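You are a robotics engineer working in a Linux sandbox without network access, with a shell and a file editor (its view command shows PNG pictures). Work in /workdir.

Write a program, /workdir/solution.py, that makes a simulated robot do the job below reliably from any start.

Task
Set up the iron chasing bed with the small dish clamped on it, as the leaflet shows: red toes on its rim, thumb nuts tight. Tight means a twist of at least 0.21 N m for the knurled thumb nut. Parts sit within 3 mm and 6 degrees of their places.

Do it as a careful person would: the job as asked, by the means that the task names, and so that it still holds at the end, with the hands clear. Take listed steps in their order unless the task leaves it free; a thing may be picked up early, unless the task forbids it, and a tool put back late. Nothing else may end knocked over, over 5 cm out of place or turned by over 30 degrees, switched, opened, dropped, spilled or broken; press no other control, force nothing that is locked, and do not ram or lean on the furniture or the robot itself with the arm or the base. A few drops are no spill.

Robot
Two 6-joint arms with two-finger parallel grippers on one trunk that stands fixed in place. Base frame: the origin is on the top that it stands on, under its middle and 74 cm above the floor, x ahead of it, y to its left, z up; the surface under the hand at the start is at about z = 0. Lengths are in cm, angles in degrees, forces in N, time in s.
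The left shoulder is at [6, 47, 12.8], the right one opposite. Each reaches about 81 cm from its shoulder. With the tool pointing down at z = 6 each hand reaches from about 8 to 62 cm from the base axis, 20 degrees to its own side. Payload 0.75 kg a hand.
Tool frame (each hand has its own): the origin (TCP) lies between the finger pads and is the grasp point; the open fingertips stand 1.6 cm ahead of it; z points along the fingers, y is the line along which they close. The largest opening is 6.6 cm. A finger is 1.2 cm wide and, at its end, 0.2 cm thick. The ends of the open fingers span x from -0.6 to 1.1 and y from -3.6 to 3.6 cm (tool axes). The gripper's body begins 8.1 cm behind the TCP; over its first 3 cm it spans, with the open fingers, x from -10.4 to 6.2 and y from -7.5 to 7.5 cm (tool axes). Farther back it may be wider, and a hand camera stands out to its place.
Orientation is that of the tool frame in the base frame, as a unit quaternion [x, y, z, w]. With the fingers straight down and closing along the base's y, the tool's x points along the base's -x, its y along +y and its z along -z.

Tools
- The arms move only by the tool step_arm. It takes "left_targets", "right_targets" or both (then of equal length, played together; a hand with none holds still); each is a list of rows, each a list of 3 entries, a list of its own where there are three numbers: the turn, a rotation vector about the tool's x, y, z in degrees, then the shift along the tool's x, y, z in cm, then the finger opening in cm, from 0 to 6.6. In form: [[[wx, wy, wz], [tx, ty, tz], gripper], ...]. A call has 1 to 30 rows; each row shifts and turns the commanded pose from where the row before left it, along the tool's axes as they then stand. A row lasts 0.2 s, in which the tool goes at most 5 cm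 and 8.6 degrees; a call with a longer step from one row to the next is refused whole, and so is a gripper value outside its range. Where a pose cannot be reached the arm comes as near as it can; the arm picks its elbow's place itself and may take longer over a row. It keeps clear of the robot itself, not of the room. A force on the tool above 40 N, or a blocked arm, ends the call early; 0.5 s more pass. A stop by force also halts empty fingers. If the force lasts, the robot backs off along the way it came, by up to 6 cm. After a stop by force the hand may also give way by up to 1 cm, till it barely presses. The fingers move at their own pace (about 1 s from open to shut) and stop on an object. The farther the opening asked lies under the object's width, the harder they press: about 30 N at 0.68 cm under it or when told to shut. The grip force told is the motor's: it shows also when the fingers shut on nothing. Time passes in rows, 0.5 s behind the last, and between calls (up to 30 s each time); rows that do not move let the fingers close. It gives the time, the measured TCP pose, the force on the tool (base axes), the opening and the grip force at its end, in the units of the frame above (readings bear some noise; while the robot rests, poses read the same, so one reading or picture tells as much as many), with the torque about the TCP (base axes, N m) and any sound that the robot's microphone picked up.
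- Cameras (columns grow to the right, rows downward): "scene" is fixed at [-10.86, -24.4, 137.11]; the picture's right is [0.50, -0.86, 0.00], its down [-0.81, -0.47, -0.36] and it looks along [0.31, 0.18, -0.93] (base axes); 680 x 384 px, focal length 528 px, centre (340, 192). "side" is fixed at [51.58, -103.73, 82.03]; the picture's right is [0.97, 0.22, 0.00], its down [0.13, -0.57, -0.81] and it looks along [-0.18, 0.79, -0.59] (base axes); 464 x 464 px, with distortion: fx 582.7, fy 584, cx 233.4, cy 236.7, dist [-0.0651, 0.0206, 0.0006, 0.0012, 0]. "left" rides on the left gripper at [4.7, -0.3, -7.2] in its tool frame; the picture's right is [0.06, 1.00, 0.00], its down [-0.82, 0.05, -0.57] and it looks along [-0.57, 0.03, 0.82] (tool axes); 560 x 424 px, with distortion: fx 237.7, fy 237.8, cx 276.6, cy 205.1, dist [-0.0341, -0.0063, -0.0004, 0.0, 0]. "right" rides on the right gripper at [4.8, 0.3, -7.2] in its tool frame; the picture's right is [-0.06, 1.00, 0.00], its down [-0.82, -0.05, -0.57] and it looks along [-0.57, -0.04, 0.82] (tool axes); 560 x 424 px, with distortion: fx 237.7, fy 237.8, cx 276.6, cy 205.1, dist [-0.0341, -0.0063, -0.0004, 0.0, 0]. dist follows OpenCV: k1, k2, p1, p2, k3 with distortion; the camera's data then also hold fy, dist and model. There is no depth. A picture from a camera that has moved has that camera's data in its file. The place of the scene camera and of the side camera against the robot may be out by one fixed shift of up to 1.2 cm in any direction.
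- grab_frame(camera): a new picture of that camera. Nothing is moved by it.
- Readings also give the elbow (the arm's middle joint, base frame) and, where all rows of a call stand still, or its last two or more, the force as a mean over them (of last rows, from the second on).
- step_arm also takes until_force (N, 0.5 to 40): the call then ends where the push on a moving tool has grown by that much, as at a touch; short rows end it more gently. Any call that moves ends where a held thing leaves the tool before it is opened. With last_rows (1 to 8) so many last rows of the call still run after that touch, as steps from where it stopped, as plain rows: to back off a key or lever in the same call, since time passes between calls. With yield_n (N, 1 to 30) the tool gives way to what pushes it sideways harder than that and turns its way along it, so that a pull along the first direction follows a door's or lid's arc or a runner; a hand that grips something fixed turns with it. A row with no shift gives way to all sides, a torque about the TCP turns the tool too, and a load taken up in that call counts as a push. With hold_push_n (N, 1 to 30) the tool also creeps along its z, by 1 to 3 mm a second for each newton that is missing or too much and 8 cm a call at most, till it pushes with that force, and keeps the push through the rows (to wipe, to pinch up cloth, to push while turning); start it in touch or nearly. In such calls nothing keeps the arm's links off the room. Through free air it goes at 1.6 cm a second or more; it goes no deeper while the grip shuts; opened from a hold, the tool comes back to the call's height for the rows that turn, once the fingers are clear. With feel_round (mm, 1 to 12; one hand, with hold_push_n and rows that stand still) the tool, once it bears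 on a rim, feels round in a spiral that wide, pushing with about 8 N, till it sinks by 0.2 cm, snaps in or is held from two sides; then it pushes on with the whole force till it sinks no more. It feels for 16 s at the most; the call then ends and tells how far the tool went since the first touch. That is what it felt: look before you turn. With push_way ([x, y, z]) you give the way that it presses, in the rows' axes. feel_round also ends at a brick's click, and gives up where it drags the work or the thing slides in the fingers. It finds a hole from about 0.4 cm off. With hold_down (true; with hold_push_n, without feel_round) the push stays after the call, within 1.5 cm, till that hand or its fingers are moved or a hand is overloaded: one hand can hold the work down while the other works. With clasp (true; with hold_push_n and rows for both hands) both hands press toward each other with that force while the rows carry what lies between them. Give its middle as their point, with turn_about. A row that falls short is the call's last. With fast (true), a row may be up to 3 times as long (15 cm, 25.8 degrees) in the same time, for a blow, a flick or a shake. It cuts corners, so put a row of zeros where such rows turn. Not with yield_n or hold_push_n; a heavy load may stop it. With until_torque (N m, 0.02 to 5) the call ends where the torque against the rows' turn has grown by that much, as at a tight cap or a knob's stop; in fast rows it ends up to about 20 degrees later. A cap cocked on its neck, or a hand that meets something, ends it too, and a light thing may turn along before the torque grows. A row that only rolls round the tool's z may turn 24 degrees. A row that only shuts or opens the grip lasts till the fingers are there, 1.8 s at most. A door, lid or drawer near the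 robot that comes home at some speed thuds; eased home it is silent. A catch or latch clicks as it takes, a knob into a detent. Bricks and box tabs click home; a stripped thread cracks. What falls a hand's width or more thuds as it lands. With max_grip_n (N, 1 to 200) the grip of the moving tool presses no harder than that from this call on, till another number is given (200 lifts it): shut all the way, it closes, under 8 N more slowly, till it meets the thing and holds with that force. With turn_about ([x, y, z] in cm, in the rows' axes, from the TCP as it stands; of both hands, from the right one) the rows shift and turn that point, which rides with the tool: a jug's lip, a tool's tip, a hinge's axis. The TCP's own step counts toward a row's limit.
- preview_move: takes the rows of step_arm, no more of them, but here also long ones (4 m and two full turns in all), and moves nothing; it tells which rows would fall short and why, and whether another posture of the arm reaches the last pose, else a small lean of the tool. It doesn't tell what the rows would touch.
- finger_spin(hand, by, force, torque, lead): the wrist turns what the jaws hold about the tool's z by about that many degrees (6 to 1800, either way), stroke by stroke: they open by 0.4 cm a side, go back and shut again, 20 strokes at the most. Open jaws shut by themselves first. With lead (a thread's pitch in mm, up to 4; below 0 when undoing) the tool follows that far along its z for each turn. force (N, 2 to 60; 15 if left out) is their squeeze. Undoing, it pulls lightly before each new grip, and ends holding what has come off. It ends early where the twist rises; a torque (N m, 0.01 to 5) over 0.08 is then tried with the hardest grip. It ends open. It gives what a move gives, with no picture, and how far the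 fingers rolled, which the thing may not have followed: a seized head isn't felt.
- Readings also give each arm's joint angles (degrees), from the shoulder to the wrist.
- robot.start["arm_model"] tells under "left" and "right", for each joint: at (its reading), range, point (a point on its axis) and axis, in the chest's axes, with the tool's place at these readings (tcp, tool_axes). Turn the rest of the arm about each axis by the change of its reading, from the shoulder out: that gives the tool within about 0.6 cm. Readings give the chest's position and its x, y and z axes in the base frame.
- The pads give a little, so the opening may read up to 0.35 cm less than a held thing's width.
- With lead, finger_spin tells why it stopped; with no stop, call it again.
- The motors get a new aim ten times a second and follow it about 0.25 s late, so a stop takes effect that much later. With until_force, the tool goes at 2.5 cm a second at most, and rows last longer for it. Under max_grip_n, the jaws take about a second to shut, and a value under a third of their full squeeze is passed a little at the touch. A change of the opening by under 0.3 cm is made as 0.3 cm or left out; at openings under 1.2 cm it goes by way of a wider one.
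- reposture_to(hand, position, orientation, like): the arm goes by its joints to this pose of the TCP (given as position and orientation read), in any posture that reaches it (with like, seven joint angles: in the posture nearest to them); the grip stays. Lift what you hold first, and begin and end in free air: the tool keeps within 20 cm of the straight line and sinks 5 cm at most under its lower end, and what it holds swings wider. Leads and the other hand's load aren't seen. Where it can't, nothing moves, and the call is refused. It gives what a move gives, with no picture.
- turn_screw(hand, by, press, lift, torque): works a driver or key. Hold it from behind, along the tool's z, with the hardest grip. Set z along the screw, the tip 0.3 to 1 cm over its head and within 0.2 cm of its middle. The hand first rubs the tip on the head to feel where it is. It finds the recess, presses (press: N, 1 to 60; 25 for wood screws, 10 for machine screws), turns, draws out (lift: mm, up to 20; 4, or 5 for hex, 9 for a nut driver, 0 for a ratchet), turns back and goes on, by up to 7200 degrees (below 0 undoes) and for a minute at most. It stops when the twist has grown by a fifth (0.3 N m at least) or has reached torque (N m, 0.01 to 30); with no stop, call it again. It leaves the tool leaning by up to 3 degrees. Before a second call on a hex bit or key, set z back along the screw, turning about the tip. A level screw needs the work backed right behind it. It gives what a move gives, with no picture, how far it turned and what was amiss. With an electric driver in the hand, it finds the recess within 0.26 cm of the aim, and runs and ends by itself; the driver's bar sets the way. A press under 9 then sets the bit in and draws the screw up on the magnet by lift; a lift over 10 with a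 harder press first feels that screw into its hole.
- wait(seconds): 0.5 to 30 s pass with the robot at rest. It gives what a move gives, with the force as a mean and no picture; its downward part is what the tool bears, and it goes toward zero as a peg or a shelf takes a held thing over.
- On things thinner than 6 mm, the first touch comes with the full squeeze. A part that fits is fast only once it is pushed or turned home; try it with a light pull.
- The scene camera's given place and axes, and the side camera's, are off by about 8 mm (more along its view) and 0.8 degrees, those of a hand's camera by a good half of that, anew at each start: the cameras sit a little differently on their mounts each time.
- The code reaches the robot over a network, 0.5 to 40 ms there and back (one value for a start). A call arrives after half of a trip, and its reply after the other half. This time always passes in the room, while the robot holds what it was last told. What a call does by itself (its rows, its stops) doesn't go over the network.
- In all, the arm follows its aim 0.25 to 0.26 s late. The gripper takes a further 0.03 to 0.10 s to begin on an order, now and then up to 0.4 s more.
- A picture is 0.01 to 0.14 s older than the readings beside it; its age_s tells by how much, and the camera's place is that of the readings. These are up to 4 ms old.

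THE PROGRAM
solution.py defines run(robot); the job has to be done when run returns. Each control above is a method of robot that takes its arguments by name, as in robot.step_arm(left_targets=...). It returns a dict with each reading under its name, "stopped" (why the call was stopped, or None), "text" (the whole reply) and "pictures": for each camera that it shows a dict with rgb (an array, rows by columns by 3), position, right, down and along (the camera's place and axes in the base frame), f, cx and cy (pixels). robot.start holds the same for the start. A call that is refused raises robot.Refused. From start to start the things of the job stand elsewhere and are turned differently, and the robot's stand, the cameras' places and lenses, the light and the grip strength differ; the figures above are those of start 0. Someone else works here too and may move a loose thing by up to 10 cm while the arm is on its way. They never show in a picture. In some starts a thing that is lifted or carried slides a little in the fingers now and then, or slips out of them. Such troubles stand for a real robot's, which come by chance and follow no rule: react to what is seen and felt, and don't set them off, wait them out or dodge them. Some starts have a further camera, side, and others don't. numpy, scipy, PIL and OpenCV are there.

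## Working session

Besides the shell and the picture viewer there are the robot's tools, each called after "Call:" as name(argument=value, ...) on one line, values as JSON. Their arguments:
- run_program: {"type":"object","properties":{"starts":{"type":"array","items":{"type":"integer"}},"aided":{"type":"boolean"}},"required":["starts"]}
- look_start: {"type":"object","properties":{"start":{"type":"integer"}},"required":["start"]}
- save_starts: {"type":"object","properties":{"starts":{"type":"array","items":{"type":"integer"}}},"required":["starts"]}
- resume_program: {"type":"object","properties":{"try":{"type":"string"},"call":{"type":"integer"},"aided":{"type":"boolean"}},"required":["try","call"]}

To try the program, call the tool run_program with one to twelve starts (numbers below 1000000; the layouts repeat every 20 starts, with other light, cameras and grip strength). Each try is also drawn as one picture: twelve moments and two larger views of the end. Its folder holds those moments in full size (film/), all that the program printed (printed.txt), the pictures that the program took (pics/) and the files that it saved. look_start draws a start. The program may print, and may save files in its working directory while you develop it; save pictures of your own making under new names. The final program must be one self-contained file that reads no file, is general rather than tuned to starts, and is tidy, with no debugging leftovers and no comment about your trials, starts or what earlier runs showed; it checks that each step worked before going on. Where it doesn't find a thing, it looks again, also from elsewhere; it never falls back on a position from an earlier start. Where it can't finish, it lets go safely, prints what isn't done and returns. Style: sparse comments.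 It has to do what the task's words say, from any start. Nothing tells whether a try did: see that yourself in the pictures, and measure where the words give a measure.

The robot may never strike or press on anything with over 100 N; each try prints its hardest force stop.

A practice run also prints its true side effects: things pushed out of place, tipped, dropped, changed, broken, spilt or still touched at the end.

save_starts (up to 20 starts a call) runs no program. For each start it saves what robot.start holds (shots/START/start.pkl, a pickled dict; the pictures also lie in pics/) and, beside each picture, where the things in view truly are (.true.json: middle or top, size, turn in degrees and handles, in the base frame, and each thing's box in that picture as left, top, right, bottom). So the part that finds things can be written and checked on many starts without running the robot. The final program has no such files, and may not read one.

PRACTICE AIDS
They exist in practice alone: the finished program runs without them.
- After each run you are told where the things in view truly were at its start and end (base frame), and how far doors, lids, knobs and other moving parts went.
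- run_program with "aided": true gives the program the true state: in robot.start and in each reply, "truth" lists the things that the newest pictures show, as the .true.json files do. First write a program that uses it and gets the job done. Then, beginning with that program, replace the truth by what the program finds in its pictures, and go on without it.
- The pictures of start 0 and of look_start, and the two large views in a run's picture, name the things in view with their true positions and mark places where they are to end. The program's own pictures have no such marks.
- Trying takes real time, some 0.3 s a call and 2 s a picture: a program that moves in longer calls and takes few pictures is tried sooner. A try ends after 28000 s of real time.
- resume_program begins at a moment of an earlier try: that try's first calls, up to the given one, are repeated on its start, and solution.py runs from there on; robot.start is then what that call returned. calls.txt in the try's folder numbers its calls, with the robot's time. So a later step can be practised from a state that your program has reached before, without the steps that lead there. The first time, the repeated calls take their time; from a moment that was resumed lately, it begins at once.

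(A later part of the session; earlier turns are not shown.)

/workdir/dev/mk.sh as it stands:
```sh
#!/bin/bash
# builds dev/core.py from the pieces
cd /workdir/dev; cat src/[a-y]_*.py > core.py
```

```bash
cd /workdir; dev/mk.sh; sed -n 1,520p dev/core.py
```

```text
"""Sets up the chasing bed: stake, ring, pillars, dish, clamp fingers and thumb nuts.

Lengths are in cm, angles in degrees, poses are 4 x 4 matrices. Both arms are first
calibrated on the bed; every part is then found by fitting its edges to hand camera pictures.
"""
import copy
import re
from contextlib import suppress
from itertools import islice

import cv2
import numpy as np
from scipy.optimize import least_squares
from scipy.spatial.transform import Rotation

X, Y, Z = np.eye(3)
BOARD_TOP, BED_TOP, TALLEST = 1.0, 2.8, 4.7
STUD_RADIUS, GUIDE_RADIUS, STUD_HEIGHT, GUIDE_HEIGHT = 8.4, 10.9, 5.72, 4.85
WIDE = 6.6
# Readings of a tight nut's twist, in N m; about 0.05 of them is the wrist's own friction.
FIRM, ENOUGH = 0.33, 0.27


class Trouble(Exception):
    """A step did not work out."""


class Cramped(Trouble):
    """The robot keeps an arm from a posture, mostly because it would meet its own body."""


# ---------------------------------------------------------------- poses

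def frame(turn=(0, 0, 0), at=(0, 0, 0)):
    turn, at = np.array(turn, float), np.asarray(at, float)
    pose = np.zeros(np.broadcast_shapes(turn.shape, at.shape)[:-1] + (4, 4))
    matrix = Rotation.from_rotvec(turn.reshape(-1, 3), degrees=True).as_matrix()
    pose[..., :3, :3] = matrix.reshape(turn.shape[:-1] + (3, 3))
    pose[..., :3, 3] = at
    pose[..., 3, 3] = 1
    return pose


def about(axis, angle):
    return frame(np.multiply.outer(angle, axis))


def shift(at):
    return frame(at=at)


def nudge(x):
    return frame(x[..., 3:6], x[..., :3])


def inv(pose):
    return np.linalg.inv(pose)


def apply(pose, points):
    return points @ np.swapaxes(pose[..., :3, :3], -1, -2) + pose[..., None, :3, 3]


def turn_of(pose):
    turn = Rotation.from_matrix(pose[..., :3, :3].reshape(-1, 3, 3)).as_rotvec(degrees=True)
    return turn.reshape(pose.shape[:-2] + (3,))


def spot(pose):
    return pose[..., :3, 3]


def length(v):
    return np.linalg.norm(v, axis=-1)


def apart(a, b):
    return length((a - b)[..., :2])


def unit(v):
    return v / (length(v)[..., None] + 1e-12)


def angle(u, v):
    return np.degrees(np.arccos(np.clip((unit(u) * unit(v)).sum(-1), -1, 1)))


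def heading(v):
    return np.degrees(np.arctan2(v[..., 1], v[..., 0]))


def radial(azimuth):
    a = np.radians(azimuth)
    return np.stack([np.cos(a), np.sin(a), 0 * a], -1)


def grid(*axes):
    return np.stack(np.meshgrid(*axes, indexing="ij"), -1).reshape(-1, len(axes))


def pairs(first, second):
    return (np.reshape(first, (-1, 1, 4, 4)) @ np.reshape(second, (1, -1, 4, 4))).reshape(-1, 4, 4)


DOWN, YAWS = about(Y, 180.0), about(Z, np.arange(0, 360, 15.0))


# ---------------------------------------------------------------- shapes
# An edge is a row of point, tangent, outward direction, expected colour step and length.

ANY, LIGHTER, WARMER, REDDER, BRASSIER = np.array([[0, 0, 0], [1 / 3] * 3, [1, 0, -1], [1, -1, 0], [-0.5, 1, -0.5]])


def edge_rows(points, tangent, outward, step, each):
    rows = np.empty((len(points), 13))
    rows[:, :3], rows[:, 3:6], rows[:, 6:9], rows[:, 9:12], rows[:, 12] = points, tangent, outward, step, each
    return rows


def circle(radius, centre, step=ANY):
    n = int(np.clip(22 * radius ** 0.7, 12, 120))
    out = radial(np.arange(n) * 360 / n)
    return edge_rows(centre + radius * out, np.cross(Z, out), out, step, 2 * np.pi * radius / n)


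def line(start, end, outward, step=ANY, n=None):
    start, span = np.asarray(start, float), np.subtract(end, start)
    n = n or int(np.clip(3.5 * length(span) ** 0.7, 1, 60))
    return edge_rows(start + np.outer((np.arange(n) + 0.5) / n, span), unit(span), outward, step, length(span) / n)


class Lathe:
    """A solid of revolution about z, given by its outline as (radius, height) from the bottom up."""

    def __init__(self, outline, rims, bore=0.0, step=ANY):
        self.r, self.z = np.array(outline, float).T
        self.bore, self.step = bore, step
        self.radius, self.bottom, self.top = self.r.max(), self.z[0], self.z[-1]
        self.rims = np.vstack([circle(r, z * Z, *step) for r, z, *step in rims])
        self.hull = np.vstack([r * radial(np.arange(0, 360, 30 if r < 3 else 15)) + z * Z for r, z in outline])

    def gap(self, p):
        r, z = np.hypot(p[..., 0], p[..., 1]), p[..., 2]
        side = np.maximum(r - np.interp(z, self.z, self.r), self.bore - r if self.bore else -9)
        return np.maximum(side, np.maximum(self.bottom - z, z - self.top))

    def edges(self, eye):
        rows = [self.rims]
        for r0, z0, r1, z1 in zip(self.r, self.z, self.r[1:], self.z[1:]):
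            lean = (r0 + (r1 - r0) / max(z1 - z0, 1e-3) * (eye[2] - z0)) / (np.hypot(*eye[:2]) + 1e-9)
            if abs(lean) < 1 and z1 - z0 > 0.25:
                for out in radial(heading(eye) + np.degrees(np.arccos(lean)) * np.array([1, -1])):
                    rows.append(line(r0 * out + z0 * Z, r1 * out + z1 * Z, out, self.step))
        return np.vstack(rows)


class Slab:
    """A convex polygon, counter-clockwise, between two heights."""

    def __init__(self, corners, bottom, top, marks=(), step=ANY):
        self.corners = np.c_[corners, np.zeros(len(corners))]
        self.bottom, self.top, self.radius = bottom, top, length(self.corners).max()
        ends = np.roll(self.corners, -1, 0)
        self.normals = unit(np.cross(ends - self.corners, Z))
        self.rims = np.vstack([line(a + z * Z, b + z * Z, n, step) for z in (bottom, top)
                               for a, b, n in zip(self.corners, ends, self.normals)] + list(marks))
        self.hull = np.vstack([c + z * Z for z in (bottom, top) for c in (self.corners, (self.corners + ends) / 2)])

    def gap(self, p):
        side = (p @ self.normals.T - (self.corners * self.normals).sum(1)).max(-1)
        return np.maximum(side, np.maximum(self.bottom - p[..., 2], p[..., 2] - self.top))

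    def edges(self, eye):
        return self.rims


class Bed:
    """The disc with its pins; the origin is the middle of its face and x runs through a stud."""
    disc = Lathe([(12.2, -1.8), (12.08, 0)], [(12.08, 0, WARMER)])
    boss = Lathe([(0.5, 0), (0.5, 1.2)], [(0.42, 1.2)])
    stud = Lathe([(0.29, 0), (0.29, STUD_HEIGHT - 0.1)], [(0.22, STUD_HEIGHT)])
    guide = Lathe([(0.28, 0), (0.28, GUIDE_HEIGHT - 0.1)], [(0.2, GUIDE_HEIGHT)])

    def __init__(self, with_pins=True):
        self.pins = [(self.boss, np.zeros(3))] * with_pins
        for out in radial(np.arange(3 * with_pins) * 120):
            self.pins += [(self.stud, STUD_RADIUS * out), (self.guide, GUIDE_RADIUS * out)]

    def gap(self, p):
        return self.disc.gap(p)

    def edges(self, eye):
        rim = self.disc.rims.copy()
        facing = ((eye - rim[:, :3]) * rim[:, 6:9]).sum(1) / eye[2]
        rim[facing > 0, 9:12] = -LIGHTER
        rows = [rim[(facing < 0) | (facing > 0.25)]]
        for pin, foot in self.pins:
            e = pin.edges(eye - foot)
            e = e[(e[:, 2] > 0.8) & (e[:, 6:9] @ unit((eye - foot) * [1, 1, 0]) < 0.2)]
            e[:, :3] += foot
            rows.append(e)
        return np.vstack(rows)


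class Jaws:
    """The fingers' outline in the tool frame: the tip's two corners and a point up each side."""
    corners = np.array([[0.822, 0.032, 1.793], [-0.176, 0.0, 1.712], [1.788, 2.333, -3.199], [-2.537, 0.669, -4.73]])

    def __init__(self, opening):
        self.sides = [(self.corners + Y * opening / 2) * [1, s, 1] for s in (1, -1)]

    def gap(self, p):
        return np.ones(p.shape[:-1])

    def edges(self, eye):
        rows = []
        for (a, b, c, d), s in zip(self.sides, (1, -1)):
            rows += [line(a + 0.03 * (c - a), a + 0.9 * (c - a), Z, LIGHTER, 22),
                     line(b + 0.03 * (d - b), b + 0.9 * (d - b), -s * Y, LIGHTER, 22),
                     line(a + 0.2 * (b - a), a + 0.8 * (b - a), Z - s * Y, LIGHTER, 8)]
        return np.vstack(rows)


# ---------------------------------------------------------------- pictures

MARCH = np.r_[0.06, 0.15, 0.3, np.arange(0.5, 14, 0.4)]


def sample(image, uv):
    uv = uv.astype(np.float32)
    return cv2.remap(image, uv[..., 0], uv[..., 1], cv2.INTER_LINEAR, borderMode=cv2.BORDER_REPLICATE)


def camera_of(picture):
    pose = shift(picture["position"])
    axes = np.array([picture["right"], picture["down"], picture["along"]]).T
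    pose[:3, :3] = Rotation.from_matrix(axes).as_matrix()
    return pose


class View:
    """A hand camera picture together with the arm's joint readings."""

    def __init__(self, arm, picture, opening):
        self.arm, self.opening = arm, opening
        self.q = arm.joints(camera_of(picture) @ inv(arm.told_mount))[0]
        self.f = np.array([picture["f"], picture.get("fy", picture["f"])])
        self.c = np.array([picture["cx"], picture["cy"]])
        self.dist = np.array(picture.get("dist", np.zeros(5)), float)
        self.image = cv2.GaussianBlur(np.float32(picture["rgb"]), (0, 0), 0.6)
        self.size = np.array(self.image.shape[1::-1])
        self.update()

    def update(self):
        self.pose = self.arm.tool(self.q) @ self.arm.mount
        self.free = np.zeros(self.size[::-1], np.uint8)
        self.free[4:-4, 4:-4] = 1
        w, h = self.size
        for side, rim in zip(Jaws(self.opening).sides, (2 * w, -w)):
            a, b, c, d = self.project(apply(inv(self.arm.mount), side))
            outline = np.int32([a, b, d, (d[0], h), (rim, h), (rim, c[1] - 12), c - (0, 2)])
            cv2.fillPoly(self.free, [outline], 0)
            cv2.polylines(self.free, [outline], True, 0, 5)

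    def project(self, p):
        a = p[..., :2] / np.maximum(p[..., 2:], 0.05)
        k1, k2, p1, p2, k3 = self.dist
        r2 = np.minimum((a * a).sum(-1, keepdims=True), 3)
        scale = 1 + r2 * (k1 + r2 * (k2 + r2 * k3)) + 2 * (a @ [p2, p1])[..., None]
        return (a * scale + r2 * [p2, p1]) * self.f + self.c

    def pixel(self, points):
        return self.project(apply(inv(self.pose), points))

    def rays(self, uv):
        k = np.array([[self.f[0], 0, self.c[0]], [0, self.f[1], self.c[1]], [0, 0, 1]])
        a = cv2.undistortPoints(np.reshape(uv, (-1, 1, 2)).astype(float), k, self.dist).reshape(-1, 2)
        return unit(np.c_[a, np.ones(len(a))] @ self.pose[:3, :3].T)

    def colour(self, points):
        return np.log(sample(self.image, self.pixel(points)) + 10) - self.arm.grey

    def shows(self, uv):
        at = np.clip(np.round(uv), 0, self.size - 1).astype(int)
        return self.free[at[..., 1], at[..., 0]] > 0

    def cover(self, points, cameras=None):
        """How well the points are seen, from 0 to 1, by this camera or by one like it at other poses."""
        cameras = self.pose if cameras is None else cameras
        local, rays = apply(inv(cameras), points), spot(cameras)[..., None, :] - points
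        seen = self.shows(self.project(local)) & (local[..., 2] > 4) & (angle(rays, Z) < 55)
        return seen * np.minimum(27 / length(rays), 1) ** 2

    def outline(self, shape, pose, others=()):
        """The shape's edges that nothing hides, with their pixels, normals and lengths in the picture."""
        eye = spot(inv(pose))
        e = shape.edges(eye)
        way = unit(eye - e[:, :3])[:, None]
        seen = shape.gap(e[:, None, :3] + way * MARCH[:12, None]).min(1) > -0.015
        for other, place in others:
            ray = apply(inv(place) @ pose, e[:, None, :3] + way * MARCH[:, None])
            seen &= other.gap(ray).min(1) > 0.05
        e = e[seen]
        uv, ahead, beside = self.project(apply(pose, e[:, :3] + 0.01 * np.stack([0 * e[:, :3], e[:, 3:6], e[:, 6:9]])))
        normal = unit(ahead - uv)[:, ::-1] * [-1, 1]
        normal *= np.where((normal * (beside - uv)).sum(1) < 0, -1, 1)[:, None]
        return e, uv, normal, length(ahead - uv) * 100 * e[:, 12]

    def scan(self, uv, normal, step, reach):
        """The offset along each normal of the clearest edge within reach, and how clear it is."""
        k = np.arange(-reach - 1, reach + 1.01, 0.5)
        lanes = uv[:, None] + normal[:, None] * k[:, None]
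        profile = sum(sample(self.image, lanes + j * normal[:, None, ::-1] * [-1, 1]) for j in (-1, 0, 1)) / 3
        slope, level = profile[:, 2:] - profile[:, :-2], profile[:, 1:-1] + 25
        signed = step.any(1)[:, None]
        contrast = np.where(signed, (slope / level * step[:, None]).sum(2), length(slope / level) / 1.6)
        rise = np.where(signed & (abs(step.sum(1, keepdims=True)) < 0.1), contrast, length(slope))
        low, mid, high = rise[:, :-2], rise[:, 1:-1], rise[:, 2:]
        offset = k[2:-2] + 0.25 * (low - high) / np.minimum(low - 2 * mid + high, -1e-6)
        contrast = np.maximum(contrast[:, 1:-1], 0) * (mid >= low) * (mid >= high)
        best = np.argmax(np.sqrt(contrast) * np.exp(-0.5 * (k[2:-2] / (reach * 0.7 + 0.4)) ** 2), 1)
        offset, contrast = (a[np.arange(len(uv)), best] for a in (offset, contrast))
        return np.where(contrast > 0, offset, 0), contrast ** 2 / (contrast ** 2 + 0.05 ** 2)

    def sweep(self, shape, lie, middles):
        """The amount of edge found, and looked for, with the shape moved to each of these places."""
        middle = middles[len(middles) // 2]
        e, uv, normal, span = self.outline(shape, inv(self.pose) @ shift(middle) @ lie)
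        if not len(e):
            return np.zeros((2, len(middles)))
        uv = uv + (self.pixel(middles) - self.pixel(middle[None]))[:, None]
        normal = normal * max(0.15 * self.f[0] / length(spot(self.pose) - middle), 1.3)
        change = np.log((sample(self.image, uv + normal) + 25) / (sample(self.image, uv - normal) + 25))
        contrast = np.where(e[:, 9:12].any(1), np.maximum((change * e[:, 9:12]).sum(-1), 0), length(change) / 1.6)
        weight = self.shows(uv) * np.minimum(span, 4) / 4
        return np.array([(weight * contrast ** 2 / (contrast ** 2 + 0.15 ** 2)).sum(1), weight.sum(1)])

    def match(self, shape, pose, reach, others=()):
        e, uv, normal, span = self.outline(shape, pose, others)
        keep = self.shows(uv) | isinstance(shape, Jaws)
        e, uv, normal, span = e[keep], uv[keep], normal[keep], span[keep]
        offset, clear = self.scan(uv, normal, e[:, 9:12], reach) if len(e) else (span, span)
        return e[:, :3], uv + normal * offset[:, None], normal, clear, np.minimum(span, 4) / 4


def fit(shape, views, poses_of, x, sigma, reaches, others=None, mean=None):
    """Adjusts x until the shape's edges, at poses_of(x) in the views' camera frames, meet the pictures'.

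    Gives x and the share of the edges that were found.
    """
    x = np.array(x, float)
    mean = x.copy() if mean is None else mean
    prior = np.diag(1 / np.square(sigma))
    for reach in reaches:
        poses = poses_of(x + 1e-3 * np.eye(len(x) + 1, len(x), -1))
        errors, clear, weight = [], [], []
        for i, view in enumerate(views):
            near = [(s, inv(view.pose) @ place) for s, place in others or ()]
            points, uv, normal, c, w = view.match(shape, poses[0, i], reach, near)
            errors.append(((view.project(apply(poses[:, i], points)) - uv) * normal).sum(-1))
            clear.append(c)
            weight.append(w)
        errors, clear, weight = np.hstack(errors), np.hstack(clear), np.hstack(weight)
        slope, change = (errors[1:] - errors[0]).T / 1e-3, np.zeros(len(x))
        for _ in range(5):
            miss = errors[0] + slope @ change
            w = clear * weight / (1 + (miss / (0.25 * reach + 0.1)) ** 2)
            information = slope.T @ (slope * w[:, None]) + prior
            change = -np.linalg.solve(information, slope.T @ (w * errors[0]) + prior @ (x - mean))
        x += change
    found = (weight * clear * np.exp(-(miss / 0.9) ** 2)).sum()
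    return x, found / (weight.sum() + 3)


# ---------------------------------------------------------------- arms

class Arm:
    """One arm. Joints: azimuth, upper arm from the vertical, elbow, forearm roll, wrist pitch, tool roll."""
    LIMITS = np.array([[-120, -60, 12, -130, 14, -168], [120, 78, 155, 130, 122, 168]])
    # Spread of the joint offsets, the base's shift and tilt, and the tool's shift and tilt.
    SPREAD = np.array([2.5] * 6 + [1.0] * 3 + [0.7] * 2 + [0.12] * 3 + [0.4] * 2)

    def __init__(self, robot, side):
        self.robot, self.side = robot, side
        model = robot.start["arm_model"][side]
        points = np.array(model["point"] + [model["tcp"]]) + robot.start["chest position"]
        self.shoulder = points[1]
        self.upper, self.fore, self.hand = length(np.diff(points[[1, 3, 5, 7]], axis=0))
        self.errors = np.zeros(len(self.SPREAD))
        self.read(robot.start)
        self.told_mount = self.mount = inv(self.reading) @ camera_of(robot.start["pictures"][side])
        self.grip, self.load = WIDE, None
        self.barred = np.zeros((0, 6))
        # Per joint, the middle and half width of the band of aims in which friction holds it still.
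        self.band = np.array([[0, -0.9, -0.4, 0, -0.1, 0], [0.22, 0.8, 0.55, 0.25, 0.22, 0.22]]).T
        self.doubt = np.tile(np.diag([0.1, 0.03]), (6, 1, 1))
        self.reset_aim()

    def read(self, reply):
        self.reply = reply
        self.reading = shift(reply[self.side + "_position"])
        self.reading[:3, :3] = Rotation.from_quat(reply[self.side + "_orientation"]).as_matrix()
        self.q = self.joints(self.reading)[0]
        self.opening = reply[self.side + "_opening"]

    def forward(self, q):
        q = np.moveaxis(q, -1, 0)
        elbow = shift(self.shoulder) @ about(Z, q[0]) @ about(Y, q[1]) @ shift(Z * self.upper)
        wrist = elbow @ about(Y, q[2]) @ shift(Z * self.fore)
        return wrist @ about(Z, q[3]) @ about(Y, q[4]) @ about(Z, q[5]) @ shift(Z * self.hand)

    def joints(self, pose):
        w = spot(pose) - self.hand * pose[..., :3, 2] - self.shoulder
        cosine = ((w * w).sum(-1) - self.upper ** 2 - self.fore ** 2) / (2 * self.upper * self.fore)
        elbow = np.arccos(np.clip(cosine, -1, 1))
        upper = angle(w, Z) - np.degrees(np.arctan2(self.fore * np.sin(elbow), self.upper + self.fore * np.cos(elbow)))
        m = about(Y, -upper - np.degrees(elbow)) @ about(Z, -heading(w)) @ pose
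        q = np.stack([heading(w), upper, np.degrees(elbow), heading(m[..., :3, 2]), angle(m[..., :3, 2], Z),
                      heading(m[..., 2, :3] * [-1, 1, 1])], -1)
        return q, cosine < 1

    def ends(self, errors):
        level = np.zeros_like(errors[..., :1])
        base = frame(np.concatenate([errors[..., 9:11], level], -1), errors[..., 6:9])
        tip = frame(np.concatenate([errors[..., 14:16], level], -1), errors[..., 11:14])
        return shift(self.shoulder) @ base @ shift(-self.shoulder), tip

    def tool(self, q=None, errors=None):
        """Where the tool truly is at these joint readings."""
        errors = self.errors if errors is None else errors
        base, tip = self.ends(errors)
        return base @ self.forward((self.q if q is None else q) + errors[..., :6]) @ tip

    def solve(self, pose):
        """The joint readings that truly bring the tool to this pose, and whether the arm can take them."""
        base, tip = self.ends(self.errors)
        q, ok = self.joints(inv(base) @ pose @ inv(tip))
        q = q - self.errors[:6]
        return q, ok & ((q > self.LIMITS[0]) & (q < self.LIMITS[1])).all(-1)

    def look(self):
        picture = self.robot.grab_frame(camera=self.side)["pictures"][self.side]
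        self.view = View(self, picture, self.opening)
        return self.view

    def send(self, aims, **options):
        rows = []
        for aim in aims:
            step = inv(self.aim) @ aim
            n = int(max(length(spot(step)) / 4.8, length(turn_of(step)) / 8.3)) + 1
            part = frame(turn_of(step) / n)
            for i in range(n):
                offset = spot(step) / n @ np.linalg.matrix_power(part, i)[:3, :3]
                rows.append([turn_of(part).tolist(), offset.tolist(), self.grip])
            self.aim = aim
        for i in range(0, len(rows), 30):
            self.read(self.robot.step_arm(**{self.side + "_targets": rows[i:i + 30]}, **options))
            stopped = self.reply["stopped"]
            if stopped or "out of reach" in self.reply["text"]:
                self.reset_aim()
                raise Trouble(f"the {self.side} arm was held up: {stopped}") if stopped else self.bar(self.q)

    def bar(self, q):
        self.barred = np.vstack([self.barred, q])
        return Cramped(f"the {self.side} arm would run into the robot")

    def vet(self, path):
        """Asks the robot whether it can run through these joint readings."""
        path = path[np.linspace(0, len(path) - 1, 30).round().astype(int)]
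        poses = np.vstack([self.aim[None], self.forward(path)])
        rows = [[turn_of(step).tolist(), spot(step).tolist(), self.grip] for step in inv(poses[:-1]) @ poses[1:]]
        short = re.search(r"\(row (\d+)", self.robot.preview_move(**{self.side + "_targets": rows})["text"])
        if short:
            raise self.bar(path[int(short[1]) - 1])

    def reset_aim(self):
        """A stop changes the robot's commanded pose; this sets it to a known one that holds the arm still."""
        aim = self.forward(self.q + self.band[:, 0])
        pose = dict(position=spot(aim).tolist(), orientation=Rotation.from_matrix(aim[:3, :3]).as_quat().tolist())
        try:
            self.read(self.robot.reposture_to(hand=self.side, like=self.reply[self.side + "_joint angles"], **pose))
            self.aim, self.adrift = aim, bool(self.reply["stopped"])
        except self.robot.Refused:
            self.aim, self.adrift = self.reading, True

    def follow(self, path, speed=3.5, free=True):
        """Runs through joint readings, leading each joint by its friction, and then eases off."""
        path = np.vstack([self.q, path])
        poses = self.forward(path)
        steps = inv(poses[:-1]) @ poses[1:]
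        clock = np.r_[0, np.cumsum(np.maximum(length(spot(steps)) / speed, length(turn_of(steps)) / 6.5) + 1e-6)]
        n = int(clock[-1] + (2.6 if clock[-1] > 0.5 else 1))
        pace = np.minimum(np.minimum(np.arange(n), np.arange(n)[::-1]) + 1, 2.5)
        start, at, way, aims = self.q, self.q, np.zeros(6), []
        for tick in np.cumsum(pace) / pace.sum() * clock[-1]:
            q = np.array([np.interp(tick, clock, joint) for joint in path.T])
            moves = abs(q - at) > [0.02, 0.02, 0.03, 0.05, 0.05, 0.12]
            at, way = np.where(moves, q, at), np.where(moves, np.sign(q - at), way)
            aims.append(at + self.band[:, 0] + way * self.band[:, 1])
        self.send(self.forward(np.array(aims + aims[-1:] * 2 + [at + self.band[:, 0]])))
        self.doubt += np.diag([4e-4, 1e-4]) + np.diag([2e-5, 4e-6]) * min(abs(at - start)[:3].sum(), 60) ** 2
        for j in np.flatnonzero(way * free):
            stuck = (self.q[j] - start[j]) / (at[j] - start[j] + 1e-9) < 0.3 and abs(at[j] - start[j]) < 0.5
            surprise = np.clip(at[j] - self.q[j] + 0.15 * stuck * way[j] * self.band[j, 1], -1.2, 1.2)
            h = np.array([1, way[j]])
            gain = self.doubt[j] @ h / (h @ self.doubt[j] @ h + 0.04 ** 2)
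            self.band[j] += gain * surprise
            self.band[j, 1] = np.clip(self.band[j, 1], 0.05, 2.5)
            self.doubt[j] -= np.outer(gain, h @ self.doubt[j])

    def line(self, start, end):
        """Joint readings along a straight way of the tool."""
        step = inv(start) @ end
        n = int(max(length(spot(step)) / 0.8, length(turn_of(step)) / 3)) + 1
        share = np.linspace(0, 1, n + 1)[1:, None]
        return self.solve(start @ frame(share * turn_of(step), share * spot(step)))

    def slide(self, pose, speed=1.0, free=True):
        path, ok = self.line(self.tool(), pose)
```

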